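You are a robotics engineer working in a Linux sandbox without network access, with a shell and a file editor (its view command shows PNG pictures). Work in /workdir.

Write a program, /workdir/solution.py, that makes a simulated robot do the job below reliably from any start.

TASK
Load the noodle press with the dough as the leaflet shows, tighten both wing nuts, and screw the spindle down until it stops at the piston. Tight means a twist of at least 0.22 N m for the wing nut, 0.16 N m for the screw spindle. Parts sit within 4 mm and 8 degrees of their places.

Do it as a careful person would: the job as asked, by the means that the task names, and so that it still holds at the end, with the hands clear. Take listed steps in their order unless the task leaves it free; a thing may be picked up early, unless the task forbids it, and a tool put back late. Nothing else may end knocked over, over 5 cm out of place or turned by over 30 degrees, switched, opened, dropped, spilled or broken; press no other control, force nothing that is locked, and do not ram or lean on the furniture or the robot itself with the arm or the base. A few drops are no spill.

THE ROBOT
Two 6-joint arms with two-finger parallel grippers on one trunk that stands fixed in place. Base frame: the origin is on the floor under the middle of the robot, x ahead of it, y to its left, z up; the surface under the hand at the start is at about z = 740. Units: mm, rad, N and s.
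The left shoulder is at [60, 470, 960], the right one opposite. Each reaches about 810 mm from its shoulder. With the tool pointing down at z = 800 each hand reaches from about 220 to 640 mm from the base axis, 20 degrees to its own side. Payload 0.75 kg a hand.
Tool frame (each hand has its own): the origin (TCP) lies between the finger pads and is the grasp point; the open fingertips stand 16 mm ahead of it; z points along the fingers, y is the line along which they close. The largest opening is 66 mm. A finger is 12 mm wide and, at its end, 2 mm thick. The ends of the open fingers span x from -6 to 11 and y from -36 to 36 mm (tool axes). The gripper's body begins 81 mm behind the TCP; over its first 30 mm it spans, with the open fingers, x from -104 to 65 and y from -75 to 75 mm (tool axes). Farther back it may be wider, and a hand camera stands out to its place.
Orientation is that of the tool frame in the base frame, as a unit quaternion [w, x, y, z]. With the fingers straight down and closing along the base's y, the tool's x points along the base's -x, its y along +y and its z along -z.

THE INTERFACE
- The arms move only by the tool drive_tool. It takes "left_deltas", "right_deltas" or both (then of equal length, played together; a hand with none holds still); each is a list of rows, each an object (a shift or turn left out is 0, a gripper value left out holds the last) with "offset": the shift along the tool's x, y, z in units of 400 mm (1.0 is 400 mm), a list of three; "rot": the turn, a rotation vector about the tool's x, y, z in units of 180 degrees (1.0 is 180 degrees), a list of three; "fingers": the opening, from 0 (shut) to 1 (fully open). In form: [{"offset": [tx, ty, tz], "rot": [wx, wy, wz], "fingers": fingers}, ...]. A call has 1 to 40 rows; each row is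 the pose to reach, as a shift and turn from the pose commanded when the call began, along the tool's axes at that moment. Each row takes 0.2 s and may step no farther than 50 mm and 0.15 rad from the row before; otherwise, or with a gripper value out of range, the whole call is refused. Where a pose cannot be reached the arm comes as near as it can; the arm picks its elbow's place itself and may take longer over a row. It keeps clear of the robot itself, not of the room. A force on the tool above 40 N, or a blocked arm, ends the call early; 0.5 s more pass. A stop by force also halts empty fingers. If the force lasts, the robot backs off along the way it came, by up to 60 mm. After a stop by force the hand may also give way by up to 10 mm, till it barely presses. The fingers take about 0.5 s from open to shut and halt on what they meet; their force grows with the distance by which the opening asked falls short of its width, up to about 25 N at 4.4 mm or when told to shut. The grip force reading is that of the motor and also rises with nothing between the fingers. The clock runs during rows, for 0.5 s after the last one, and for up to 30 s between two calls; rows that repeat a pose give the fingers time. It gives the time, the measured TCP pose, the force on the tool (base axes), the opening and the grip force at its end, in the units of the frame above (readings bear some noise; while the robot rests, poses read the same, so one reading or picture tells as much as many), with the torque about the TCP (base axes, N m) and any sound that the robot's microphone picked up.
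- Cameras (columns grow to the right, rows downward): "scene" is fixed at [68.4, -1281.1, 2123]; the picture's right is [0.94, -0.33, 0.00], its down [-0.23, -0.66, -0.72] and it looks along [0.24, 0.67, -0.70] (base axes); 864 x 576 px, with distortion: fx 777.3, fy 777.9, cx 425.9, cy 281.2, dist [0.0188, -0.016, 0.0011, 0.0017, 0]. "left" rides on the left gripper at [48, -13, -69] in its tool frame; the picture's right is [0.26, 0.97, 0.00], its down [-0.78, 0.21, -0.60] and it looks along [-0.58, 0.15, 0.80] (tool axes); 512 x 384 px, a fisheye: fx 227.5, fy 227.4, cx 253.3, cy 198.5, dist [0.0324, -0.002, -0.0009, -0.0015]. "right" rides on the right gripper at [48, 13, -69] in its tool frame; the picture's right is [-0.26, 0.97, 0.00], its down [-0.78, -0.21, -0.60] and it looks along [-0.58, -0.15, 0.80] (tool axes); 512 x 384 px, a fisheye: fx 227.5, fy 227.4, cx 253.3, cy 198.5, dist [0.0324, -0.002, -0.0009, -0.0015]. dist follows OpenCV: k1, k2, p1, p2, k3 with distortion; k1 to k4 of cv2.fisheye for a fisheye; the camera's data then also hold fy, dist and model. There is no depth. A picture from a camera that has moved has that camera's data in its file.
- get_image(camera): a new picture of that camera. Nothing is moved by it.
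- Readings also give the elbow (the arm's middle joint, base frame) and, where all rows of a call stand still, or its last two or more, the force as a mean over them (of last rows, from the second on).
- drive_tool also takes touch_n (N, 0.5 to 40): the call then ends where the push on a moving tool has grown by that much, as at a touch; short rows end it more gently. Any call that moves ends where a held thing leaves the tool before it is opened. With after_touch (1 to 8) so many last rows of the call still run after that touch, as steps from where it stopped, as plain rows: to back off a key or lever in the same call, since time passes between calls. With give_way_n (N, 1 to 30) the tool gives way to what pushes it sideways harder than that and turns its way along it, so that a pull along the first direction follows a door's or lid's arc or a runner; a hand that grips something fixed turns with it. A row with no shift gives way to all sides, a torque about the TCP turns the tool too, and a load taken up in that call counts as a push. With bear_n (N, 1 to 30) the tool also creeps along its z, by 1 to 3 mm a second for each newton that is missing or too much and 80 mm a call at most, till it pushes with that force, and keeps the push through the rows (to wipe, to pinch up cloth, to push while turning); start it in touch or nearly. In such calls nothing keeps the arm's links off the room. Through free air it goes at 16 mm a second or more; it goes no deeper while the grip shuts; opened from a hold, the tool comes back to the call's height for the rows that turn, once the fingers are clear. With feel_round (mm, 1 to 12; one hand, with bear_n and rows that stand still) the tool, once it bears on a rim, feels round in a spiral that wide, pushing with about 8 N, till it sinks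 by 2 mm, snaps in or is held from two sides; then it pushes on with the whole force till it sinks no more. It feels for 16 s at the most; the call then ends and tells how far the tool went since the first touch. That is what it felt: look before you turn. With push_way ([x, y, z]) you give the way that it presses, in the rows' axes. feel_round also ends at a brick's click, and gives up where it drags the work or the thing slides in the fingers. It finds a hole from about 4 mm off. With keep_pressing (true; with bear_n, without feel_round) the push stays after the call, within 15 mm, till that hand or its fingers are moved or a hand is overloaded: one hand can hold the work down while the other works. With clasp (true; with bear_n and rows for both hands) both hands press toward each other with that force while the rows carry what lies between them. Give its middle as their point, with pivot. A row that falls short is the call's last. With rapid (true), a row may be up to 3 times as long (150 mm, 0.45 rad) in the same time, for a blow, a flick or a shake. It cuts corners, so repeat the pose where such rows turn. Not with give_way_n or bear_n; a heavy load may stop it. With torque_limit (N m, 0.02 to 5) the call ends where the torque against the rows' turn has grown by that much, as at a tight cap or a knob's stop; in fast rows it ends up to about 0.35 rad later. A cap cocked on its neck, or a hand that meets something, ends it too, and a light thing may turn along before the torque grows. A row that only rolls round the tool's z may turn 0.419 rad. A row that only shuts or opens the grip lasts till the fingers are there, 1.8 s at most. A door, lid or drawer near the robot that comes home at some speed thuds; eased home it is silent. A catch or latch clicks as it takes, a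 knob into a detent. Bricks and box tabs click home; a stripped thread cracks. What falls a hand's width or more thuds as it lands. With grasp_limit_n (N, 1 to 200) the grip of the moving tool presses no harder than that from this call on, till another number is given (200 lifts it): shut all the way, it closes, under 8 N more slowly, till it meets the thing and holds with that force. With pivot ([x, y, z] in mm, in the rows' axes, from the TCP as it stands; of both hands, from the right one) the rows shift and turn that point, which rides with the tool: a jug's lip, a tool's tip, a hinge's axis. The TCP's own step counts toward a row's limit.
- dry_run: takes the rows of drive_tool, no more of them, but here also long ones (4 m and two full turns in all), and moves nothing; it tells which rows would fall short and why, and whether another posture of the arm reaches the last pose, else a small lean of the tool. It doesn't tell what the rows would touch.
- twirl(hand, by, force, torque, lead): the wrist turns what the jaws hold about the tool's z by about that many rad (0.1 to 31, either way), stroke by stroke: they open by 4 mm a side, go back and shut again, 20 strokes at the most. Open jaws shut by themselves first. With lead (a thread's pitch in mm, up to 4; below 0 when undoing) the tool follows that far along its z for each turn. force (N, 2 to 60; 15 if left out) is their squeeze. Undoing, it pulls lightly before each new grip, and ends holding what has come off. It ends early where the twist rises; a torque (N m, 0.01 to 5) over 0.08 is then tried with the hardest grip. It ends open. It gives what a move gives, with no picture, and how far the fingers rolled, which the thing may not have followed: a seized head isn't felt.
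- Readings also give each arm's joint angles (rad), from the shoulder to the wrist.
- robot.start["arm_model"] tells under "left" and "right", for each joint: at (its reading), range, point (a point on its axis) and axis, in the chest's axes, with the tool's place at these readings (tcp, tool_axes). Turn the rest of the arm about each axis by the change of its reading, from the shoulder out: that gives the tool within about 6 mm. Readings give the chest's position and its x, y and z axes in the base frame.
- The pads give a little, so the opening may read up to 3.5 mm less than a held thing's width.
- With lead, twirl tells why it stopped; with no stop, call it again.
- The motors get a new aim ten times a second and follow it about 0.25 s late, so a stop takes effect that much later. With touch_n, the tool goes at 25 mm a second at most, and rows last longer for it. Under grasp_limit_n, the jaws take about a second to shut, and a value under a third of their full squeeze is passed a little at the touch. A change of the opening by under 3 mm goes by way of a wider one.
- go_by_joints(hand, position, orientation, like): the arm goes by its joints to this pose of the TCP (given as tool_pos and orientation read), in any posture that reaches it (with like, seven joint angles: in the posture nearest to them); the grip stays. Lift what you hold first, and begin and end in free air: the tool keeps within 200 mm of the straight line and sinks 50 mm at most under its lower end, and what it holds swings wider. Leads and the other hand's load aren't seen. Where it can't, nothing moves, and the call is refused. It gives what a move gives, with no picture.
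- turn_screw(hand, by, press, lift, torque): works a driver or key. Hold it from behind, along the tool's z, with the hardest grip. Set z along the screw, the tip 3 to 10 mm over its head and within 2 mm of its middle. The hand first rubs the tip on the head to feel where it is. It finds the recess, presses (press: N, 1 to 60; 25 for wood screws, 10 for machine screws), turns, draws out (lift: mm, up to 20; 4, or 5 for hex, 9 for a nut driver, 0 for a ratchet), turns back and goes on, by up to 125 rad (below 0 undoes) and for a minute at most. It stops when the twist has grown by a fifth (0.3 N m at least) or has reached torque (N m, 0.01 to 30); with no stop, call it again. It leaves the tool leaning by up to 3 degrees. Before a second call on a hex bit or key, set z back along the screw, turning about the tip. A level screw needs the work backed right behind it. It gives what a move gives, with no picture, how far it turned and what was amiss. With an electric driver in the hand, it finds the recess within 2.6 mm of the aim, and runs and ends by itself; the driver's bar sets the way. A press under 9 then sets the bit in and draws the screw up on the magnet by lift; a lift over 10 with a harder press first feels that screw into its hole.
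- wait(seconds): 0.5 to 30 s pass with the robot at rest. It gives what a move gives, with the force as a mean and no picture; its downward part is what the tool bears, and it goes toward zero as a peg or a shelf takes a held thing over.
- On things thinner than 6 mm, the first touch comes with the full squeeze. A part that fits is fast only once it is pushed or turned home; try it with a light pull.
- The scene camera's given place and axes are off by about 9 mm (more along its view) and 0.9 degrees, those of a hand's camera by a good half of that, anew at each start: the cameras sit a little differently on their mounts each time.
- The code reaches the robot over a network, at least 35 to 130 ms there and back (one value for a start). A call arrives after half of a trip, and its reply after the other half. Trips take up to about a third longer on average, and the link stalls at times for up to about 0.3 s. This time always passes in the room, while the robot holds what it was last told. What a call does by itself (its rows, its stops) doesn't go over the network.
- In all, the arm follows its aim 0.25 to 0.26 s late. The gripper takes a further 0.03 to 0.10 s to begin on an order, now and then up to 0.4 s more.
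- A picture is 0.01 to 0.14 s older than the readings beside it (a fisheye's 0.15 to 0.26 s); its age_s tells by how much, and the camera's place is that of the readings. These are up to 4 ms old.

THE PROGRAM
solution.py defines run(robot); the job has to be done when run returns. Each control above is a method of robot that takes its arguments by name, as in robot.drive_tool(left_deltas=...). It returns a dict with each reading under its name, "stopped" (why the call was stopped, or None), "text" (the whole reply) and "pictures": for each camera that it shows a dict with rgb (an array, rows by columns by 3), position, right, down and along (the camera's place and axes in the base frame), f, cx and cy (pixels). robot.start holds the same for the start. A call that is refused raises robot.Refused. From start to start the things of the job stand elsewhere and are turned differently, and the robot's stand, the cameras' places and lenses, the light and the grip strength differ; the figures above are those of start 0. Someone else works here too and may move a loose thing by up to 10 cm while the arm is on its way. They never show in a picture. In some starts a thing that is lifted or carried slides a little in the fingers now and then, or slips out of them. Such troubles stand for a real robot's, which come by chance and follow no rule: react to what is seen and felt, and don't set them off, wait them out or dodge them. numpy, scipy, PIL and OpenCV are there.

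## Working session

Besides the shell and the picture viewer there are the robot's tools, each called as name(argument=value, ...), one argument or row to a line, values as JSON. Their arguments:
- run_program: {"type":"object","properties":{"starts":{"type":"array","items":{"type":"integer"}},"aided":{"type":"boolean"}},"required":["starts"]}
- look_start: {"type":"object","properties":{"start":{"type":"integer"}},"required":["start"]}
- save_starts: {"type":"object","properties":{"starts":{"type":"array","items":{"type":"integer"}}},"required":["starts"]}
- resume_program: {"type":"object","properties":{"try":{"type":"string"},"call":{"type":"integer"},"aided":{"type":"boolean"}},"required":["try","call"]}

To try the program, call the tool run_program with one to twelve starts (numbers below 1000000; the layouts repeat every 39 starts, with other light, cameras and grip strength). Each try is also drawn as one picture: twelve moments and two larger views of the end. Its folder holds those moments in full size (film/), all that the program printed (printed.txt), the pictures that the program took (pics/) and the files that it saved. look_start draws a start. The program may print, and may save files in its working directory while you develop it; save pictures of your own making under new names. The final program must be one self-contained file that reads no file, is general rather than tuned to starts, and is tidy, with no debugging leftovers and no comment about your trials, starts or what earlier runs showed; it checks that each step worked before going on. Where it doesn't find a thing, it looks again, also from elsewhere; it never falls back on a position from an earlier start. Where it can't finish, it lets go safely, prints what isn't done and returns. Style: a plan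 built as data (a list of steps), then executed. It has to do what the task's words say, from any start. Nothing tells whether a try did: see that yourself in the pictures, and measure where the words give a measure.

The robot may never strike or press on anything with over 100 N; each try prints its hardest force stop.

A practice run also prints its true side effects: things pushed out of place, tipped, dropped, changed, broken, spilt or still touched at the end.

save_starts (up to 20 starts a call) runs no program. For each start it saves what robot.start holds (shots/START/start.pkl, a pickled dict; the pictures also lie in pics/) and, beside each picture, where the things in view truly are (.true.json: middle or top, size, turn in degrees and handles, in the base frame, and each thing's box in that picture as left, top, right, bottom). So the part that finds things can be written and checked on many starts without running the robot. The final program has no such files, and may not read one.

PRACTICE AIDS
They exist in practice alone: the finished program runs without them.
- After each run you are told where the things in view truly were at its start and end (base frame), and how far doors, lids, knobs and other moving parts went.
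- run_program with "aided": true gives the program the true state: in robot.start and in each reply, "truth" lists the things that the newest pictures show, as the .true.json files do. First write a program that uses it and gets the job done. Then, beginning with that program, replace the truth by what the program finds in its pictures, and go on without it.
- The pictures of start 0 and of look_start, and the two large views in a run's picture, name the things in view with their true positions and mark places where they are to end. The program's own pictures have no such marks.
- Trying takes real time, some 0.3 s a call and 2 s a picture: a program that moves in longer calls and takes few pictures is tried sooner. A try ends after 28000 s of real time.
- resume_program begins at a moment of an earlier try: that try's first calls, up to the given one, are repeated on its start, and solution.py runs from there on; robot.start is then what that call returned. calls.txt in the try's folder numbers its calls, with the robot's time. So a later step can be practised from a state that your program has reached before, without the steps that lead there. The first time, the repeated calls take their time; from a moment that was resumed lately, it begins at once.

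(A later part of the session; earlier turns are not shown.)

```bash
cd /workdir && cat cfg.json && wc -l *.py
```

```text
{"last":14}
   175 arm.py
    84 debug.py
    55 dev.py
    63 dv.py
    98 est.py
    35 exp.py
   118 find.py
   412 geo.py
   548 job.py
    74 kin.py
    40 lib0.py
    65 models.py
    13 mont.py
    36 off.py
   122 parts.py
   312 plan.py
   231 proto.py
  2050 solution.py
   136 world.py
  4667 total
```

```bash
cd /workdir && cat job.py
```

```text
from geo import *
from kin import *
from est import *
from parts import *
from arm import *
from find import *
from world import *
from plan import *


# ---------------------------------------------------------------- the job

# Places of the left hand for a look over the table (x, y, z, yaw, lean); the right hand mirrors them.
SURVEY = ((330, 330, 1050, 0, 0), (540, 330, 1045, 0, 0.25), (470, 130, 1045, 1.05, 0.2),
          (430, 170, 1045, -0.17, 0.2), (340, 120, 1050, -0.26, 0), (430, 90, 1050, -1.48, 0.1))
TO_FIND = ('barrel', 'dough', 'disc', 'spindle', 'block', 'bar', 'piston', 'saucer', 'leaflet', 'nut 1', 'nut 2')
MOST_LEAD = np.array([8, 8, 0, 0, 0, 0.14])
OFFSETS = lattice((shift_of(X), 4, 33), (shift_of(Y), 4, 33))[:, :3]

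Thread = namedtuple('Thread', 'pitch tips leeway opening lift end twist')
THREADS = {'nut': Thread(1.25, 200.0, 2.3, 52, 0, 195, 0.37), 'spindle': Thread(1.75, 254, 4.0, 44, 33, 177, 0.28)}
STROKE_END, WRIST_END = 1.1, 2.9


def other(hand):
    return 'left' if hand == 'right' else 'right'


def rest_pose(hand):
    return pointing((330, 380 * SIDE[hand], 1050), 0)


def tilt_of(pose):
    return math.acos(min(pose[2, 2], 1.0))


class Job:
    def __init__(self, robot):
        self.told = {hand: inverse(read_pose(robot.start, hand)) @ Picture(robot.start['pictures'][hand]).told for hand in SIDE}
        self.estimate = Estimate(self.told)
        self.body, self.world = Body(robot, self.estimate), World(self.estimate)
        self.resting, self.last_seen, self.home = set(), {}, None

    # ------------------------------------------------------------ moving

    def room(self):
        return Room(self.world.things())

    def route(self, hand, end):
        world, body = self.world, self.body
        load = carry(world.hold, SKINS[kind_of(world.held)]) if world.hand == hand else None
        body.arms[hand].trim[:] = 0
        if body.arms[hand].adrift:
            body.anchor(hand)
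        self.resting.discard(hand)
        body.follow({hand: plan_route(self.room(), hand, body.aimed(hand), end, body.width(hand), load) + [end]})

    def rest(self, hand):
        if hand not in self.resting:
            self.route(hand, rest_pose(hand))
            self.resting.add(hand)

    def travel(self, hand, end):
        self.rest(other(hand))
        self.route(hand, end)

    def open(self, hand, opening=OPEN):
        if abs(self.body.width(hand) - opening) > 2:
            self.body.grip([hand], opening)

    def rise(self, hand, height=RISE):
        self.body.line(hand, lifted(self.body.aimed(hand), height), 9.0)

    # ------------------------------------------------------------ looking

    def find_cameras(self):
        """See where each hand's camera sits, from the fingers wide open and half shut."""
        body = self.body
        body.grip(SIDE, 32)
        narrow = {hand: body.look(hand) for hand in SIDE}
        body.grip(SIDE, OPEN)
        for hand in SIDE:
            wide = body.look(hand) if self.resting else body.first_views[hand]
            mount, share = find_mount([wide, narrow[hand]], inverse(self.told[hand]))
            if share < SURE:
                self.clear()
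                raise Trouble('the fingers of the %s hand are not to be made out' % hand)
            self.estimate.set_mount(hand, mount)

    def views_from(self, hand, poses):
        views = []
        for pose in poses:
            self.travel(hand, pose)
            self.open(hand)
            views.append(self.body.look(hand))
        return views

    def overview(self, shift=(0, 0, 0)):
        return [view for hand, side in SIDE.items() for view in self.views_from(hand, [
            pointing(np.array([x, side * y, z]) + shift, side * yaw, lean, bearing(hand, (x, side * y)))
            for x, y, z, yaw, lean in SURVEY])]

    def find_stand(self, views):
        world, count = self.world, len(SURVEY)
        if not any(world.find('stand', [views[k]], views) for k in (count - 1, -1, 3, count + 3)):
            raise Trouble('the stand is not to be seen')
        for view in world.best_views(views, 'stand')[:9]:
            world.sight(view, 'stand')

    def survey(self):
        """Look over the table, learn the arms' errors from the stand, and find all the things."""
        world = self.world
        self.clear()
        views = self.overview((-30, 0, 20) if world.slots else (0, 0, 0))
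        self.find_stand(views)
        self.home = world.slots['stand']
        world.edge = table_edge(world.sights(views, 'stand'), world.at('stand')[0, 3] - 70)
        for name in TO_FIND:
            world.find(name, views)
        for name in SEATS:
            self.locate(name)

    def lose(self, name):
        self.last_seen[name] = self.world.at(name)[:3, 3]
        self.world.forget(name)
        raise Misplaced('the %s is not where it was' % name)

    def locate(self, name):
        """Look for a thing that is missing: first round where it was last seen, then all over the table."""
        world = self.world
        if name in world.things():
            return
        if name in self.last_seen:
            place = np.r_[self.last_seen.pop(name)[:2], TABLE]
            hand = min(SIDE, key=lambda hand: np.linalg.norm(place - shoulder(hand)))
            if world.find(name, self.views_from(hand, viewpoints(self.room(), hand, place, 220.0))):
                return
        views = self.overview((-20, 0, 30))
        if name == 'stand':
            self.find_stand(views)
        elif not world.find(name, views):
            raise Trouble('the %s is not to be seen' % name)

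    def confirm(self, view, name, shift):
        """Take in where a thing on the table is now; it is lost if it isn't near its last place."""
        world, pose = self.world, self.world.at(name)
        is_round = name in GRIPS and GRIPS[name].ways > 2
        for doubt in (shift, 3 * shift):
            world.expect_at(name, pose, doubt, 1e-3 if is_round else doubt / (100 if name == 'stand' else 40))
            if world.sight(view, name) > SURE:
                return
        self.lose(name)

    def check_hold(self, view):
        if not self.world.sight_held(view):
            raise Trouble('the %s is not to be made out in the fingers' % self.world.held)

    def line_up(self, hand):
        view = self.body.look(hand)
        if self.world.hand == hand:
            self.check_hold(view)
        if self.world.shown(view, 'stand') > 60:
            self.confirm(view, 'stand', 1.5)
        return view

    def vantage(self, hand, pose):
        """A pose over the press; or one beside it, if from there the fingers and their load hide less of the stand."""
        def shown(option):
            return world.shown(self.body.imagine(hand, option), 'stand')

        world, room = self.world, self.room()
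        if shown(pose) > 85:
            return pose
        ways = [k * way for way in (pose[:3, 1], np.cross(pose[:3, 1], Z)) for k in (-45, 45)]
        return max([pose] + [option for option in (nudge(pose, shift_of(way + 15 * Z)) for way in ways)
                             if room.merit(hand, [option], self.body.width(hand)) > 7
                             and room.round(carry(option @ world.hold, SKINS[kind_of(world.held)])) > 12], key=shown)

    # ------------------------------------------------------------ taking and placing

    def take(self, name, **options):
        """Take a part up from where it lies."""
        world, body, grip = self.world, self.body, GRIPS[kind_of(name)]
        self.locate(name)
        plan = plan_carry(world.things(), name, **options)
        if plan.hand is None:
            raise Trouble('there is no room to take hold of the ' + name)
        hand, pose = plan.hand, world.at(name) @ upright(0, 0, 0, plan.spin)
        world.riders.pop(name, None)
        world.expect_at(name, pose, 1, 1e-3)

        def target():
            return off_table(world.at(name) @ plan.grasp)

        self.travel(hand, lifted(target(), RISE))
        self.open(hand, grip.opening)
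        self.confirm(body.look(hand), name, 3.5)
        body.settle(hand, target(), 2.5, 2.0, RISE - 5)
        self.confirm(body.look(hand), name, 1.5)
        miss = gap(body.tool(hand), target())
        if math.hypot(*miss[:2]) > 2.2 or abs(miss[2]) > 1.8:
            body.settle(hand, target(), 1.8, 1.5)
        hold = inverse(body.tool(hand)) @ world.at(name)
        body.grip([hand], 0, grip.force)
        if not grip.width - 5 < body.width(hand) < grip.width + 3:
            body.grip([hand], grip.opening)
            self.lose(name)
        hold[1, 3] -= carry(hold, Z * (grip.tips + 5))[1]
        world.take_hold(hand, name, hold)
        self.rise(hand)
        self.check_hold(body.look(hand))

    def let_go(self):
        """Open the fingers and draw them off; gives the hand and where the part was let go."""
        world, body, hand = self.world, self.body, self.world.hand
        pose, grip = body.tool(hand) @ world.hold, GRIPS[kind_of(world.held)]
        body.grip([hand], grip.release)
        if body.width(hand) < (grip.width + grip.release) / 2:
            body.grip([hand], 0, grip.force)
            raise Trouble('the fingers have no room to open')
        world.hand = world.held = None
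        return hand, pose

    def set_down(self, keep_off=None):
        """Put the held part on a free place of the table."""
        world, hand, name = self.world, self.world.hand, self.world.held
        place = plan_aside(world.things(), name, hand, world.hold, world.edge, keep_off)
        if place is None:
            raise Trouble('there is no free place for the ' + name)
        self.travel(hand, lifted(place, RISE) @ inverse(world.hold))
        world.sight_held(self.body.look(hand))
        self.body.alight(hand, lifted(place, -1) @ inverse(world.hold), RISE - 5)
        self.let_go()
        world.expect_at(name, place, 2, 0.05)
        self.rise(hand)
        self.confirm(self.body.look(hand), name, 2.5)

    def insert(self, name):
        """Bring the held part over its seat and lower it in; where it stands on the rim, lift it and try beside."""
        world, body, hand, seat = self.world, self.body, self.world.hand, SEATS[name]
        planned = world.hold
        merit, yaw = plan_put(self.room(), world.things(), name, hand, planned)
        if merit < -2:
            raise Trouble('the %s is held so that it cannot be fitted' % name)

        def part(height, aside=0 * Z):
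            slip = 0 if name == 'bar' else yaw_of(inverse(planned) @ world.hold)
            return nudge(seat_pose(world.things(), name, height, yaw + slip), shift_of(aside))

        def tool(height, aside=0 * Z):
            return part(height, aside) @ inverse(world.hold)

        over = tool(seat.entry + 25)
        lookout = self.vantage(hand, over)
        self.travel(hand, lookout)
        self.line_up(hand)
        if lookout is not over:
            self.travel(hand, tool(seat.entry + 25))
        above, bias, spread = max(seat.entry, seat.release) + 9, np.zeros(3), np.linalg.norm(OFFSETS, axis=1)
        chance = np.exp(-(spread / 0.8) ** 2 / 2) + 0.04 * np.exp(-(spread / 2.5) ** 2 / 2)
        for count in range(18):
            if count % 3 == 0:
                body.alight(hand, tool(above))
                body.learn(hand, 0.5 if count == 0 else 0.2)
                self.line_up(hand)
            if seat.release > seat.entry:
                body.settle(hand, tool(seat.release), 0.7, 1.3)
                return
            aim = OFFSETS[cv2.GaussianBlur(chance.reshape(33, 33), (0, 0), 2.5).argmax()]
            body.alight(hand, tool(seat.entry - 6.5, aim + bias), 15.0)
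            reached = gap(body.tool(hand) @ world.hold, part(seat.entry))[:3]
            if reached[2] < -2.5:
                self.check_hold(body.look(hand))
                pose = body.tool(hand) @ world.hold
                if gap(pose, part(seat.entry))[2] < -2.5 and tilt_of(pose) < 0.1:
                    body.line(hand, tool(seat.release, aim + bias), 5.0)
                    return
            chance *= 1 - 0.85 * (np.linalg.norm(OFFSETS - reached * [1, 1, 0], axis=1) < seat.play)
            bias += 0.4 * (aim - reached) * [1, 1, 0]
            body.line(hand, lifted(body.aimed(hand), 15.0))
        raise Trouble('the %s does not go in' % name)

    def on_seat(self, name, height, like):
        """A part's pose in the stand's frame when it is at that height on its seat, turned as in a given pose."""
        back = inverse(self.world.at('stand'))
        return back @ seat_pose(self.world.things(), name, height, yaw_of(back @ like))

    def sits(self, name, view, height):
        """Whether a view shows a part on its seat at about that height."""
        world, seat = self.world, SEATS[name]
        spin = 1e-3 if GRIPS[kind_of(name)].ways > 2 else 0.005 if name == 'bar' else 0.08
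        if not world.sight_rider(view, name, spin):
            return False
        pose, want = world.riders[name], self.on_seat(name, height, world.at(name))
        miss = gap(pose, want)
        if math.hypot(*miss[:2]) > seat.play + 2 or abs(miss[2]) > 3.5 or tilt_of(pose) > (0.25 if seat.rest > 185 else 0.1):
            return False
        if seat.rest < 185:
            world.riders[name] = nudge(want, shift_of(np.clip(miss[:3], -seat.play, seat.play) * [1, 1, 0]))
        return True

    def check_seat(self, name, height):
        """See that a part sits on its seat: from where the last hand is, else from other sides."""
        world, expected = self.world, self.world.riders[name]
        hand = 'right' if 'left' in self.resting else 'left'
        for pose in [None] + viewpoints(self.room(), hand, world.at(name)[:3, 3], 110.0):
            if pose is not None:
                self.travel(hand, pose)
                self.open(hand)
            world.riders[name] = expected
            if self.sits(name, self.line_up(hand), height):
                return
        if world.riders[name] is expected:
            self.lose(name)
        raise Misplaced('the %s does not sit right' % name)

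    def load(self, name):
        """Bring a part to its seat on the press."""
        world, seat = self.world, SEATS[name]
        self.locate('stand')
        if name in world.riders:
            with contextlib.suppress(Misplaced):
                return self.check_seat(name, seat.rest)
        if world.held != name:
            self.take(name)
        self.insert(name)
        hand, pose = self.let_go()
        world.riders[name] = self.on_seat(name, seat.rest, pose)
        self.rise(hand)
        self.check_seat(name, seat.rest)

    # ------------------------------------------------------------ sliding the press

    def slide(self, corners):
        """Take the stand by both posts and slide it along a way, bearing most of its weight."""
        world, body = self.world, self.body
        grasps = plan_holds(world.things(), world.riders, corners)
        if grasps is None:
            raise Trouble('there is no room to take hold of the stand')
        for hand in SIDE:
            self.rest(hand)
            self.open(hand, POST_OPENING)
        for hand in SIDE:
            self.route(hand, world.at('stand') @ grasps[hand] @ frame(-Z * BACK_OFF))
            self.line_up(hand)
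            body.line(hand, world.at('stand') @ grasps[hand], 9.0)
        corners = [world.at('stand'), *corners[1:]]
        body.grip(SIDE, 0)
        posts = {hand: carry(inverse(body.tool(hand)) @ corners[0], (0, side * STUD_SPACING, 135)) for hand, side in SIDE.items()}

        def felt():
            left, right = (carry(body.tool(hand), posts[hand]) for hand in SIDE)
            return upright(*(left + right)[:2] / 2, TABLE, math.atan2(right[0] - left[0], left[1] - right[1]))

        def pull(poses):
            body.follow({hand: [pose @ grasps[hand] for pose in poses + poses[-1:]] for hand in SIDE})

        try:
            if not all(9 < body.width(hand) < 17 for hand in SIDE):
                raise Trouble('the fingers have missed a post')
            borne, lead = [lifted(pose, 6) for pose in corners], np.zeros(6)
            pull(slide_path(corners[:1] + borne[:1], 3.0) + slide_path(borne))
            for _ in range(4):
                miss = gap(felt(), corners[-1])
                if (math.hypot(*miss[:2]) < 2.5 and abs(miss[5]) < 0.035) or max(map(body.force, SIDE)) > 19:
                    break
                lead = np.clip(lead - np.clip(0.8 * miss, -MOST_LEAD / 2, MOST_LEAD / 2), -MOST_LEAD, MOST_LEAD)
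                pull([nudge(borne[-1], lead)] * 2)
            pull([lifted(nudge(corners[-1], lead * height / 6), height) for height in (4, 2, 0)])
        finally:
            world.expect_at('stand', felt(), 3, 0.04)
            body.grip(SIDE, POST_OPENING)
            body.follow({hand: between(body.aimed(hand), body.aimed(hand) @ frame(-Z * BACK_OFF), 5) for hand in SIDE})
        for hand in SIDE:
            self.confirm(body.look(hand), 'stand', 3.0)

    def draw_near(self):
        """Slide the press to where the right hand can stand upright over the screws."""
        world = self.world
        self.locate('stand')
        if in_screwing_reach(world.at('stand'), 4.0):
            return
        corners, blockers = plan_work_spot(world.things(), world.riders, world.edge)
        if corners is None:
            raise Trouble('there is no free place for the press within reach')
        for name in blockers:
            if world.held != name:
                self.take(name, hands=['right'], to_seat=False)
            self.set_down(swept(corners))
        self.slide(corners)
        if not in_screwing_reach(world.at('stand'), 4.0):
            raise Trouble('the press is not yet within reach')

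    def push_home(self):
        """Slide the press back to where it stood."""
        world = self.world
        self.locate('stand')
        for slack in (4, 6, 15):
            home, things = self.estimate.pose(self.home), world.things()
            miss = gap(things['stand'], home)
            if math.hypot(*miss[:2]) < slack and abs(miss[5]) < slack / 60:
                return
            others = [name for name in world.slots if name != 'stand']
            self.slide(min(ways_between(things['stand'], home), key=lambda corners: len(in_the_way(things, others, corners))))

    # ------------------------------------------------------------ screwing

    def wrist(self):
        return read_joints(self.body.reply, 'right')[5]

    def twist(self):
        return self.body.reply['right_wrist_torque'][2]

    def tighten(self, thread, idle):
        """Turn on in small steps with the hardest grip; gives whether the twist has become enough."""
        body = self.body
        body.grip(['right'], 0)
        while self.wrist() < WRIST_END:
            short = idle + thread.twist - self.twist()
            if short < 0:
                body.roll('right', -0.02)
                return True
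            body.roll('right', float(np.clip(short / 2, 0.03, 0.12)))
        return False

    def screw_grasp(self, name, leaning=False):
        """The right hand's pose on the hub of a part, upright on its thread or leaning as seen, to begin a stroke."""
        part, tips = self.world.at(name), TABLE + THREADS[kind_of(name)].tips
        x, y, _ = carry(part, Z * (tips + 8 - part[2, 3])) if leaning else seat_pose(self.world.things(), name, 0, 0)[:3, 3]
        poses = [upright(x, y, tips, yaw_of(part) + half) @ pinch(0, 0, 0, pad=0.5) for half in (0, math.pi)]
        best_start = STROKE_END - 0.75 * math.pi + self.estimate.offsets('right')[5]
        return min(poses, key=lambda pose: abs(joints_for('right', pose)[5] - best_start))

    def stroke(self, name, idles):
        """Grip a part's hub and turn it to the end of a stroke, or till it is tight; gives whether it is."""
        world, body, thread, first = self.world, self.body, THREADS[kind_of(name)], len(idles) == 1
        grasp = self.screw_grasp(name, first)
        miss = gap(body.tool('right'), grasp)
        if math.hypot(*miss[:2]) > 1.7 or abs(miss[2]) > thread.leeway or abs(miss[5]) > 0.25:
            body.settle('right', grasp, 1.2, 0.7 * thread.leeway, max(miss[2] - 4, 10))
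        body.grip(['right'], 0, 15)
        if not 13 < body.width('right') < 22:
            raise Trouble('the fingers have missed the ' + name)
        if np.linalg.norm(gap(grasp, self.screw_grasp(name))[:2]) > 1.5:
            body.line('right', self.screw_grasp(name))
        start, before, tight = self.wrist(), world.at(name), False
        if body.roll('right', STROKE_END - start, torque_limit=0.12):
            tight = self.tighten(thread, np.median(idles))
        else:
            idles.append(self.twist())
        turned = self.wrist() - start
        height = before[2, 3] - TABLE - thread.pitch * turned / (2 * math.pi)
        world.riders[name] = self.on_seat(name, height, nudge(before, spin_of(-turned * Z)))
        body.grip(['right'], thread.opening)
        return tight

    def screw(self, name):
        """Turn a part down its thread in half turns until it is tight."""
        world, body, hand, thread, idles = self.world, self.body, 'right', THREADS[kind_of(name)], [0.1]
        self.locate('stand')
        if name not in world.riders:
            self.load(name)
        self.travel(hand, lifted(self.screw_grasp(name), 35))
        self.open(hand, thread.opening)
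        for count in range(26):
            if (count == 0 or count % 3 == 1) and not world.sight_rider(self.line_up(hand), name, 0.08):
                self.lose(name)
            if self.stroke(name, idles):
                self.rise(hand)
                return self.check_seat(name, thread.end)
            if thread.lift or gap(body.tool(hand), self.screw_grasp(name))[2] < -thread.leeway:
                self.rise(hand, max(thread.lift, 10))
            body.roll(hand, joints_for(hand, self.screw_grasp(name))[5] - joints_for(hand, body.aimed(hand))[5])
        raise Trouble('the %s does not become tight' % name)

    # ------------------------------------------------------------ ending and mending

    def clear(self):
        for hand in SIDE:
            self.rest(hand)

    def recover(self, trouble):
        """Take the hands off the work after a step has gone wrong, and note what has been let fall."""
        world, body = self.world, self.body
        if world.held and (isinstance(trouble, Slipped) or body.width(world.hand) < GRIPS[kind_of(world.held)].width - 7):
            name, pose = world.held, body.tool(world.hand) @ world.hold
            self.last_seen[name], world.hand, world.held = pose[:3, 3], None, None
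            with contextlib.suppress(KeyError):
                seated = self.on_seat(name, SEATS[name].rest, pose)
                if np.linalg.norm(gap(world.at('stand') @ seated, pose)[:2]) < 10:
                    world.riders[name] = seated
        for hand in SIDE.keys() - self.resting:
            if world.hand != hand and (body.reply[hand + '_finger_force'] > 5 or body.width(hand) < 25):
                body.grip([hand], min(max(body.width(hand) + 12, 34), OPEN))
            if body.aimed(hand)[2, 3] < 1010:
                self.rise(hand, 25.0)

    def attempt(self, action, *arguments):
        """Do a step, with several tries; gives the last trouble if it can't be done."""
        trouble = None
        for count in range(5):
            try:
                if trouble:
                    self.recover(trouble)
                    if self.world.held and count > 1:
                        self.set_down()
                action(self, *arguments)
                return None
            except (Trouble, self.body.robot.Refused) as new:
                trouble = new
        return trouble

    def give_up(self):
        if self.world.held:
            self.set_down()
        self.clear()


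PLAN = [
    ('find where the cameras sit on the hands', Job.find_cameras),
    ('find the press and its parts', Job.survey),
    ('lay the disc in the ring', Job.load, 'disc'),
    ('stand the barrel on the disc', Job.load, 'barrel'),
    ('put the dough into the barrel', Job.load, 'dough'),
    ('set the piston on the dough', Job.load, 'piston'),
    ('slide the press within reach for screwing', Job.draw_near),
    ('lay the bridge bar on the posts', Job.load, 'bar'),
    ('set the first wing nut on its stud', Job.load, 'nut 1'),
    ('tighten the first wing nut', Job.screw, 'nut 1'),
    ('set the second wing nut on its stud', Job.load, 'nut 2'),
    ('tighten the second wing nut', Job.screw, 'nut 2'),
    ('set the spindle into the bar', Job.load, 'spindle'),
    ('screw the spindle down to the piston', Job.screw, 'spindle'),
    ('slide the press back to its place', Job.push_home),
    ('take the hands clear', Job.clear),
]


def run(robot):
    job = Job(robot)
    for number, (words, *step) in enumerate(PLAN):
        trouble = job.attempt(*step)
        if trouble:
            job.attempt(Job.give_up)
            print('Could not %s: %s.' % (words, trouble))
            print('Not done: %s.' % '; '.join(words for words, *_ in PLAN[number:]))
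            return
    print('The press is loaded, and the wing nuts and the spindle are tight.')
```

```bash
cd /workdir && cat arm.py world.py debug.py
```

```text
from geo import *
from kin import *
from est import *


# ---------------------------------------------------------------- driving the arms

OPEN, JOINT_END = 66.0, 2.93


class Trouble(Exception):
    """A step has gone wrong in a way that another try may mend."""


class Slipped(Trouble):
    """The held thing has left the fingers."""


class Misplaced(Trouble):
    """A thing is not where it should be."""


def lifted(pose, height):
    return nudge(pose, shift_of(Z * height))


def between(start, end, count):
    step = gap(end, start)
    return [nudge(start, step * (k + 1) / count) for k in range(count)]


def rows_needed(start, end, shift=45.0, spin=0.14):
    step = gap(end, start)
    return math.ceil(max(np.linalg.norm(step[:3]) / shift, np.linalg.norm(step[3:]) / spin, 1e-6))


class Arm:
    """One arm's last order, and how its soft joints sag under its weight and stick, in mrad."""

    SAG = np.array([0, 10.0, 11.1, 31.7, 14.0, -13.0])
    FRICTION, FRICTION_BY_LOAD = np.array([4.6, 2.9, 3.4, 0.7, 1.0, 5.2]), np.array([0, 4.8, 3.7, 12.3, 6.6, 28.0])

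    def __init__(self, hand, reply):
        self.hand, self.trim, self.adrift = hand, np.zeros(6), True
        self.command = read_pose(reply, hand)
        self.aim, self.way = joints_for(hand, self.command), np.zeros(6)

    def order(self, joints):
        """The pose to command so that the joints, coming from the last aim, end at these readings."""
        joints = np.clip(self.aim + wrap(joints - self.aim), -JOINT_END, JOINT_END)
        self.way, self.aim = np.clip(self.way + (joints - self.aim) / 0.003, -1, 1), joints
        tool, points, axes = chain(self.hand, joints)
        load = np.sum(np.cross(Z, carry(tool, (-15, 0, -105)) - points) * axes, axis=1) / 300
        load[1] += 0.8 * np.cross(Z, points[2] - points[1]) @ axes[1] / 300
        lag = (self.FRICTION + self.FRICTION_BY_LOAD * np.abs(load)) * self.way - self.SAG * load
        return chain(self.hand, joints + self.trim + lag / 1000)[0]

    def halt(self, before, after):
        """Guess the command that a stop leaves: the arm stays as far from it as it was before the call."""
        self.aim, self.adrift = joints_for(self.hand, after), True
        self.command = chain(self.hand, self.aim + joints_for(self.hand, self.command) - joints_for(self.hand, before))[0]


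class Body:
    """The robot, moved and read in true poses."""

    def __init__(self, robot, estimate):
        self.robot, self.estimate, self.reply = robot, estimate, robot.start
        self.arms = {hand: Arm(hand, robot.start) for hand in SIDE}
        self.first_views = {hand: self.view_of(hand, robot.start) for hand in SIDE}

    def tool(self, hand):
        return self.estimate.tool(hand, read_joints(self.reply, hand), read_pose(self.reply, hand))

    def aimed(self, hand):
        return chain(hand, self.arms[hand].aim + self.estimate.offsets(hand))[0]

    def width(self, hand):
        return self.reply[hand + '_grip_width']

    def force(self, hand):
        return np.linalg.norm(self.reply[hand + '_force'])

    def view_of(self, hand, reply):
        picture = Picture(reply['pictures'][hand])
        return View(hand, picture, read_joints(self.reply, hand), read_pose(self.reply, hand), self.width(hand))

    def look(self, hand):
        return self.view_of(hand, self.robot.get_image(camera=hand))

    def imagine(self, hand, pose):
        """A view as it would be from a true pose, but for the picture's colours."""
        joints = joints_for(hand, pose) - self.estimate.offsets(hand)
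        return View(hand, self.first_views[hand].picture, joints, chain(hand, joints)[0], self.width(hand))

    def anchor(self, hand):
        """Give the arm an absolute order for where it stands, since rows only ever tell it changes."""
        arm = self.arms[hand]
        command = arm.order(joints_for(hand, read_pose(self.reply, hand)))
        self.reply = self.robot.go_by_joints(
            hand=hand, position=command[:3, 3].tolist(), like=self.reply[hand + '_joint angles'],
            orientation=np.roll(Rotation.from_matrix(command[:3, :3]).as_quat(), 1).tolist())
        arm.command, arm.adrift = command, False

    def drive(self, commands, opening=None, **options):
        """Send each hand's list of commanded poses as rows; gives whether a limit on the torque ended them."""
        for first in range(0, max(map(len, commands.values())), 40):
            for hand, poses in commands.items():
                steps = [inverse(self.arms[hand].command) @ pose for pose in poses[first:first + 40]]
                options[hand + '_deltas'] = [
                    {'offset': np.round(step[:3, 3] / 400, 9).tolist(), 'rot': np.round(turn_of(step) / math.pi, 9).tolist(),
                     **({} if opening is None else {'fingers': min(opening / OPEN, 1.0)})} for step in steps]
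            before, self.reply = self.reply, self.robot.drive_tool(**options)
            stopped = self.reply['stopped']
            for hand, poses in commands.items():
                arm, last = self.arms[hand], poses[first:first + 40][-1]
                if hand + ' hand out of reach' in self.reply['text']:
                    arm.adrift = True
                    if np.linalg.norm(gap(read_pose(self.reply, hand), last)[:3]) > 30:
                        stopped = stopped or 'the %s hand falls short' % hand
                if stopped:
                    arm.halt(read_pose(before, hand), read_pose(self.reply, hand))
                else:
                    arm.command = last
            if stopped and 'torque grew' in stopped:
                return True
            if stopped:
                raise (Slipped if 'left the tool' in stopped else Trouble)(stopped)
        return False

    def follow(self, paths, opening=None, **options):
        """Take each hand through its list of true poses, a row for each."""
        commands = {hand: [self.arms[hand].command] for hand in paths}
        for poses in zip(*paths.values()):
            orders = {hand: self.arms[hand].order(joints_for(hand, pose) - self.estimate.offsets(hand))
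                      for hand, pose in zip(paths, poses)}
            count = max(rows_needed(commands[hand][-1], order) for hand, order in orders.items())
            for hand, order in orders.items():
                commands[hand] += between(commands[hand][-1], order, count)
        self.drive({hand: poses[1:] for hand, poses in commands.items()}, opening, **options)

    def line(self, hand, end, pace=15.0, opening=None):
        start = self.aimed(hand)
        self.follow({hand: between(start, end, rows_needed(start, end, pace, 0.1)) + [end]}, opening)

    def alight(self, hand, end, hop=10.0):
        """Come down to a pose from a little above, which takes up the joints' play alike each time; gives the miss."""
        start, top = self.aimed(hand), lifted(end, hop)
        down = between(top, end, max(4, math.ceil(hop / 4)))
        self.follow({hand: between(start, top, rows_needed(start, top, 12.0, 0.1)) + [top] + down + [end]})
        return gap(self.tool(hand), end)

    def learn(self, hand, share=0.5):
        """Allow for a share of what the arm, at rest in free air, falls short of its aim."""
        arm = self.arms[hand]
        short = np.clip(arm.aim - joints_for(hand, read_pose(self.reply, hand)), -0.015, 0.015)
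        arm.trim = np.clip(arm.trim + share * short, -0.014, 0.014)

    def settle(self, hand, end, across, upward, hop=10.0):
        """Alight until the miss is within these bounds, or nearly enough after some tries, or the hand rests on something."""
        for count in range(6):
            miss, slack = self.alight(hand, end, hop if count == 0 else 10.0), 1 + 0.15 * count
            if (math.hypot(*miss[:2]) < across * slack and abs(miss[2]) < upward * slack) or self.reply[hand + '_force'][2] > 11:
                break
            self.learn(hand)
        return miss

    def grip(self, hands, opening, force=200):
        self.drive({hand: [self.arms[hand].command] * 2 for hand in hands}, opening, grasp_limit_n=force)

    def roll(self, hand, angle, pace=0.4, **options):
        """Turn the last joint alone, clockwise as seen along the fingers."""
        arm, count = self.arms[hand], int(abs(angle) / pace) + 1
        arm.aim = arm.aim - SIDE[hand] * angle * np.eye(6)[5]
        return self.drive({hand: [arm.command @ upright(0, 0, 0, angle * (k + 1) / count) for k in range(count)]}, **options)
from geo import *
from kin import *
from est import *
from parts import *
from find import *


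# ---------------------------------------------------------------- what is known to be where

SURE, SURE_OF_DOUGH = 0.4, 0.28
HOLD_DOUBTS = ((0.4, 0.25, 0.4, 0.003, 0.004, 0.004), (0.5, 0.25, 3, 0.008, 0.03, 0.04), (2.5, 0.4, 3, 0.03, 0.06, 0.05))
AT_REST = np.array([1, 1, 0.3, 0.002, 0.002, 1])


class World:
    """The things found so far: those on the table, those that ride on the stand, and the one in a hand."""

    def __init__(self, estimate):
        self.estimate, self.slots, self.riders, self.edge = estimate, {}, {}, GRID_X[0]
        self.hand = self.held = self.hold = self.first_hold = None

    def at(self, name):
        return self.at('stand') @ self.riders[name] if name in self.riders else self.estimate.pose(self.slots[name])

    def things(self):
        return {name: self.at(name) for name in (*self.slots, *(self.riders if 'stand' in self.slots else ()))}

    def forget(self, name):
        self.slots.pop(name, None)
        self.riders.pop(name, None)

    def expect_at(self, name, pose, shift, spin):
        """Take a thing to rest within about shift and spin of this pose, whatever was seen of it before."""
        self.slots[name] = self.estimate.add(pose, AT_REST * [shift, shift, 1, 1, 1, spin], self.slots.get(name))

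    def scene(self, view, *skip):
        """The fingers and the known things, in a view's camera frame."""
        back, mount = inverse(self.estimate.camera(view)), inverse(self.estimate.mount(view.hand))
        scene = [(SHAPES[kind_of(name)], back @ pose) for name, pose in self.things().items() if name not in skip]
        if self.hand == view.hand and self.held not in skip:
            scene.append((SHAPES[kind_of(self.held)], mount @ self.hold))
        return scene + [(fingers_shape(view.width), mount)]

    def sight(self, view, name, least=SURE):
        """Look for a thing on the table near where it is expected, take in what is seen, and give how well it fits."""
        pose, spread = self.estimate.expect(view, self.slots[name])
        seen, share, information = hunt(view.picture, SHAPES[kind_of(name)], pose, spread, self.scene(view, name))
        if share > least:
            self.estimate.note(view, self.slots[name], seen, information)
        return share

    def find_on(self, view, name, carrier, pose, pivot, doubts):
        """A thing's pose on its carrier, or None, and whether it has moved: a wider doubt has to fit clearly better.

        The carrier's pose is in the camera's frame; the doubts are along the thing's own axes, and about the pivot.
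        """
        guess, scene = carrier @ pose, self.scene(view, name)
        spread = block_diag(guess[:3, :3], guess[:3, :3])
        spread[:3, 3:] = np.cross(guess[:3, :3].T, guess[:3, 3] - carry(carrier, pivot)).T
        best, least, moved = None, SURE_OF_DOUGH if name == 'dough' else SURE, False
        for count, doubt in enumerate(doubts):
            seen, share, _ = hunt(view.picture, IN_SHADE[kind_of(name)], guess, spread * doubt, scene)
            if share > least:
                best, moved = inverse(carrier) @ seen, count > 0
            least = max(least + 0.03 * (best is not None), share + 0.065 + 0.03 * count)
            if least > 0.87:
                break
        return best, moved

    def take_hold(self, hand, name, hold):
        self.forget(name)
        self.hand, self.held, self.hold, self.first_hold = hand, name, hold, hold

    def sight_held(self, view):
        tool = inverse(self.estimate.mount(view.hand))
        hold, moved = self.find_on(view, self.held, tool, self.first_hold, (4, 0, 8), HOLD_DOUBTS)
        if hold is not None:
            self.hold, self.first_hold = hold, hold if moved else self.first_hold
        return hold is not None

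    def sight_rider(self, view, name, spin):
        doubts = [(0.25, 0.25, 0.5, 0.004, 0.004, spin), (0.7, 0.7, 1.5, 0.025, 0.025, 2 * spin), (2, 2, 4, 0.06, 0.06, 4 * spin)]
        stand, pose = inverse(self.estimate.camera(view)) @ self.at('stand'), self.riders[name]
        pose, _ = self.find_on(view, name, stand, pose, pose[:3, 3], doubts)
        if pose is not None:
            self.riders[name] = pose
        return pose is not None

    def shown(self, view, name):
        """How many points of a thing's outline a view should show."""
        seen = inverse(self.estimate.camera(view)) @ self.at(name)
        return len(Edges(view.picture, SHAPES[kind_of(name)], seen, self.scene(view, name)).points)

    def best_views(self, views, name):
        """The views in the order of how much of a thing's outline they should show, and how large."""
        return sorted(views, key=lambda view: -self.shown(view, name) / np.linalg.norm(
            gap(self.estimate.camera(view), self.at(name))[:3]))

    def sights(self, views, *skip):
        sights = []
        for view in views:
            camera, clear = self.estimate.camera(view), unhidden(view.picture, self.scene(view, *skip))
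            sights.append((view.picture, camera, clear, likeness(view.picture, camera, clear)))
        return sights

    def free_cells(self, kind):
        """The cells of the grid where a thing of this kind may be: on the table, near enough, and not in another."""
        near = np.min([np.linalg.norm(GRID - shoulder(hand) * [1, 1, 0], axis=-1) for hand in SIDE], axis=0)
        free = (GRID[..., 0] > self.edge + 8) & (np.abs(GRID[..., 1]) < 620) & (near < (950 if kind == 'leaflet' else 790))
        for name, pose in self.things().items():
            if name in ('barrel', 'dough', 'piston'):
                free &= np.linalg.norm(GRID[..., :2] - pose[:2, 3], axis=-1) > 36
        return free

    def find(self, name, views, checks=None):
        """Search the table for a thing in some views and prove it in the checks; gives whether it was found."""
        kind, checks = kind_of(name), checks or views
        self.forget(name)
        sights, free = self.sights(views, *['block'] * (kind in ('disc', 'spindle'))), self.free_cells(kind)
        guesses = [(score, pose, 0.08 if period else 1e-3) for rest, period in RESTS[kind]
                   for pose, score in likely_poses(sights, kind, rest, period, free, 4)]
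        best, shift = (SURE + 0.15, None, None), 10 if kind == 'leaflet' else 3
        for score, pose, spin in sorted(guesses, key=lambda guess: -guess[0])[:5]:
            self.expect_at(name, pose, shift, spin)
            share = np.mean([self.sight(view, name, 1) for view in self.best_views(checks, name)[:3]])
            best = max(best, (share + 0.5 * score, pose, spin), key=lambda entry: entry[0])
            if share > 0.7:
                break
        _, pose, spin = best
        if pose is None:
            self.forget(name)
            return False
        self.expect_at(name, pose, shift, spin)
        for view in self.best_views(checks, name)[:3]:
            self.sight(view, name)
        return True


# ---------------------------------------------------------------- practice only
import pickle, time, os, traceback, json
np.set_printoptions(precision=1, suppress=True, linewidth=220)
DEG=np.array([1,1,1,57.3,57.3,57.3]); R=math.radians
NAMES={'noodle disc':'disc','press barrel':'barrel','rice dough roll':'dough','piston':'piston','bridge bar':'bar','wing nut':'nut','screw spindle':'spindle','parts block':'block','press stand':'stand'}
LOG=open('trace.txt','w')
def say(*a):
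    print(f'#{SPY.n} t{SPY.t:.0f}',*a,file=LOG,flush=True)
def small(r):
    o={k:v for k,v in r.items() if k!='text'}
    if o.get('pictures'): o['pictures']={c:{**p,'rgb':cv2.imencode('.jpg',np.asarray(p['rgb']),[cv2.IMWRITE_JPEG_QUALITY,96,cv2.IMWRITE_JPEG_SAMPLING_FACTOR,cv2.IMWRITE_JPEG_SAMPLING_FACTOR_444])[1]} for c,p in o['pictures'].items()}
    return o
class Spy:
    def __init__(s,robot): s.r=robot; s.start=robot.start; s.Refused=robot.Refused; s.log=[('start',{},small(robot.start))]; s.n=0; s.t=0; s.truth=robot.start.get('truth'); s.pics=0
    def __getattr__(s,name):
        def call(**kw):
            r=getattr(s.r,name)(**kw); s.n+=1; s.log.append((name,kw,small(r))); s.t=r.get('time',s.t)
            if name=='get_image': s.truth=r.get('truth'); s.pics+=1
            if r.get('stopped') and 'torque grew' not in r['stopped']: say('STOPPED',r['stopped'])
            for l in r['text'].split('\n'):
                if 'sound' in l or 'heard' in l or 'short' in l: say('TEXT',l[:200])
            return r
        return call
    def save(s): pickle.dump(s.log,open('log.pkl','wb'))
def true_of(name,near):
    c=[t for t in SPY.truth or [] if NAMES.get(t['name'])==kind_of(name)]
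    if not c: return ''
    t=min(c,key=lambda t:np.linalg.norm(np.array(t['centre'][:2])-near[:2])); st=[t for t in SPY.truth if t['name']=='press stand']
    o=f"TRUE {t['centre'][:2]} z{t['foot_top_z'][0]-740} yaw{t['yaw']} tilt{t['tilt']}"
    return o
def wrap_(cls,name,after):
    f=getattr(cls,name) if cls else globals()[name]
    def g(*a,**k):
        r=f(*a,**k); after(r,*a,**k); return r
    setattr(cls,name,g) if cls else globals().__setitem__(name,g)
_sight=World.sight
def sight_(s,v,name,least=SURE):
    a=s.at(name); r=_sight(s,v,name,least)
    SHARES.clear()
    if least<1: say(f'  sight {name} p{SPY.pics} {r:.2f}',s.at(name)[:2,3],f'{yaw_of(s.at(name))*57.3:.1f} d',gap(s.at(name),a)[:2],true_of(name,a[:3,3]) if name!='stand' else '')
    return r
World.sight=sight_
wrap_(None,'hunt',lambda r,*a: SHARES.append(round(r[1],2)))
SHARES=[]
def found_(r,s,v,name,c,pose,pv,d):
    P=r[0]; w=s.estimate.camera(v)@c@(pose if P is None else P)
    say(f'  {"held" if name==s.held else "rider"} {name} p{SPY.pics}',*SHARES,*(['NONE'] if P is None else ['MOVED'*r[1]+' d',gap(P,pose)*DEG,'' if name==s.held else P[:3,3]]),f'tilt {tilt_of(w)*57.3:.1f}',true_of(name,w[:3,3])); SHARES.clear()
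wrap_(World,'find_on',found_)
wrap_(None,'find_mount',lambda r,*a: say(' mount',r[0][:3,3],round(r[1],2)))
wrap_(World,'find',lambda r,s,name,*a: say(' find',name,r))
wrap_(Body,'alight',lambda r,s,h,e,hop=10: say(f'  alight hop{hop:.0f}',r*DEG,'F',s.reply[h+'_force']))
wrap_(Body,'grip',lambda r,s,hs,o,f=200: o==0 and say('  grip',[(s.width(h),s.reply[h+'_finger_force']) for h in hs],'F',[s.reply[h+'_force'] for h in hs]))
wrap_(Body,'roll',lambda r,s,h,a,**k: a>0 and say(f'  roll {a:.2f} stop {r} T',s.reply[h+'_wrist_torque'],'F',s.reply[h+'_force'],'miss',gap(s.tool(h),s.aimed(h))[:3],'w',s.width(h)))
wrap_(None,'plan_work_spot',lambda r,*a: say(' spot',r[0] and [(c[:2,3],round(yaw_of(c)*57.3)) for c in r[0]],r[1]))
wrap_(Job,'recover',lambda r,s,t: (say('RECOVER',t),print(f'  #{SPY.n} trouble:',t)))
_pc=plan_carry
def plan_carry(things,name,least=-6.0,**k):
    p=_pc(things,name,least,**k)
    if least<0 and p.hand and np.allclose(things['stand'],JOB.world.at('stand')): z=p.grasp[:3,2]; say(f' plan {name} {p.hand} merit {p.merit:.1f} lean {math.degrees(math.atan2(z[0],-z[2])):.0f} side {z[1]*57.3:.0f} yaw {p.yaw*57.3:.0f}')
    return p
class Pk(pickle.Pickler):
    def persistent_id(s,o):
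        if o is SPY: return 'SPY'
        if o is JOB.body.reply: return 'SPY'
        return o.__name__ if isinstance(o,type) and globals().get(o.__name__) is o and o.__module__==Pk.__module__ else None
class Un(pickle.Unpickler):
    def persistent_load(s,n): return globals()[n]
def run(robot):
    global SPY,JOB
    SPY=Spy(robot); first=0; cfg=json.load(open('/workdir/cfg.json')); c0=time.process_time()
    if robot.start['time']>0:
        job,first,SPY.n,SPY.pics=Un(open(f"/workdir/runs/{cfg['resume']}.pkl",'rb')).load(); job.body.reply=robot.start; SPY.t=robot.start['time']
    else: job=Job(SPY)
    JOB=job; marks=[]
    try:
        for k,(words,*step) in list(enumerate(PLAN))[first:cfg.get('last',99)+1]:
            say('STEP',k,words); Pk(open(f'ck{k}.pkl','wb')).dump((job,k,SPY.n,SPY.pics)); marks.append(f'{k}@{SPY.n}')
            trouble=job.attempt(*step)
            if trouble: print('FAILED',words,trouble); say('FAILED',trouble); job.attempt(Job.give_up); break
        else: Pk(open(f'ck{k+1}.pkl','wb')).dump((job,k+1,SPY.n,SPY.pics))
    except Exception: print(traceback.format_exc()[-900:])
    print(' '.join(marks),f'end@{SPY.n} t{SPY.t:.0f} cpu{time.process_time()-c0:.0f} pics{SPY.pics}'); SPY.save()
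```

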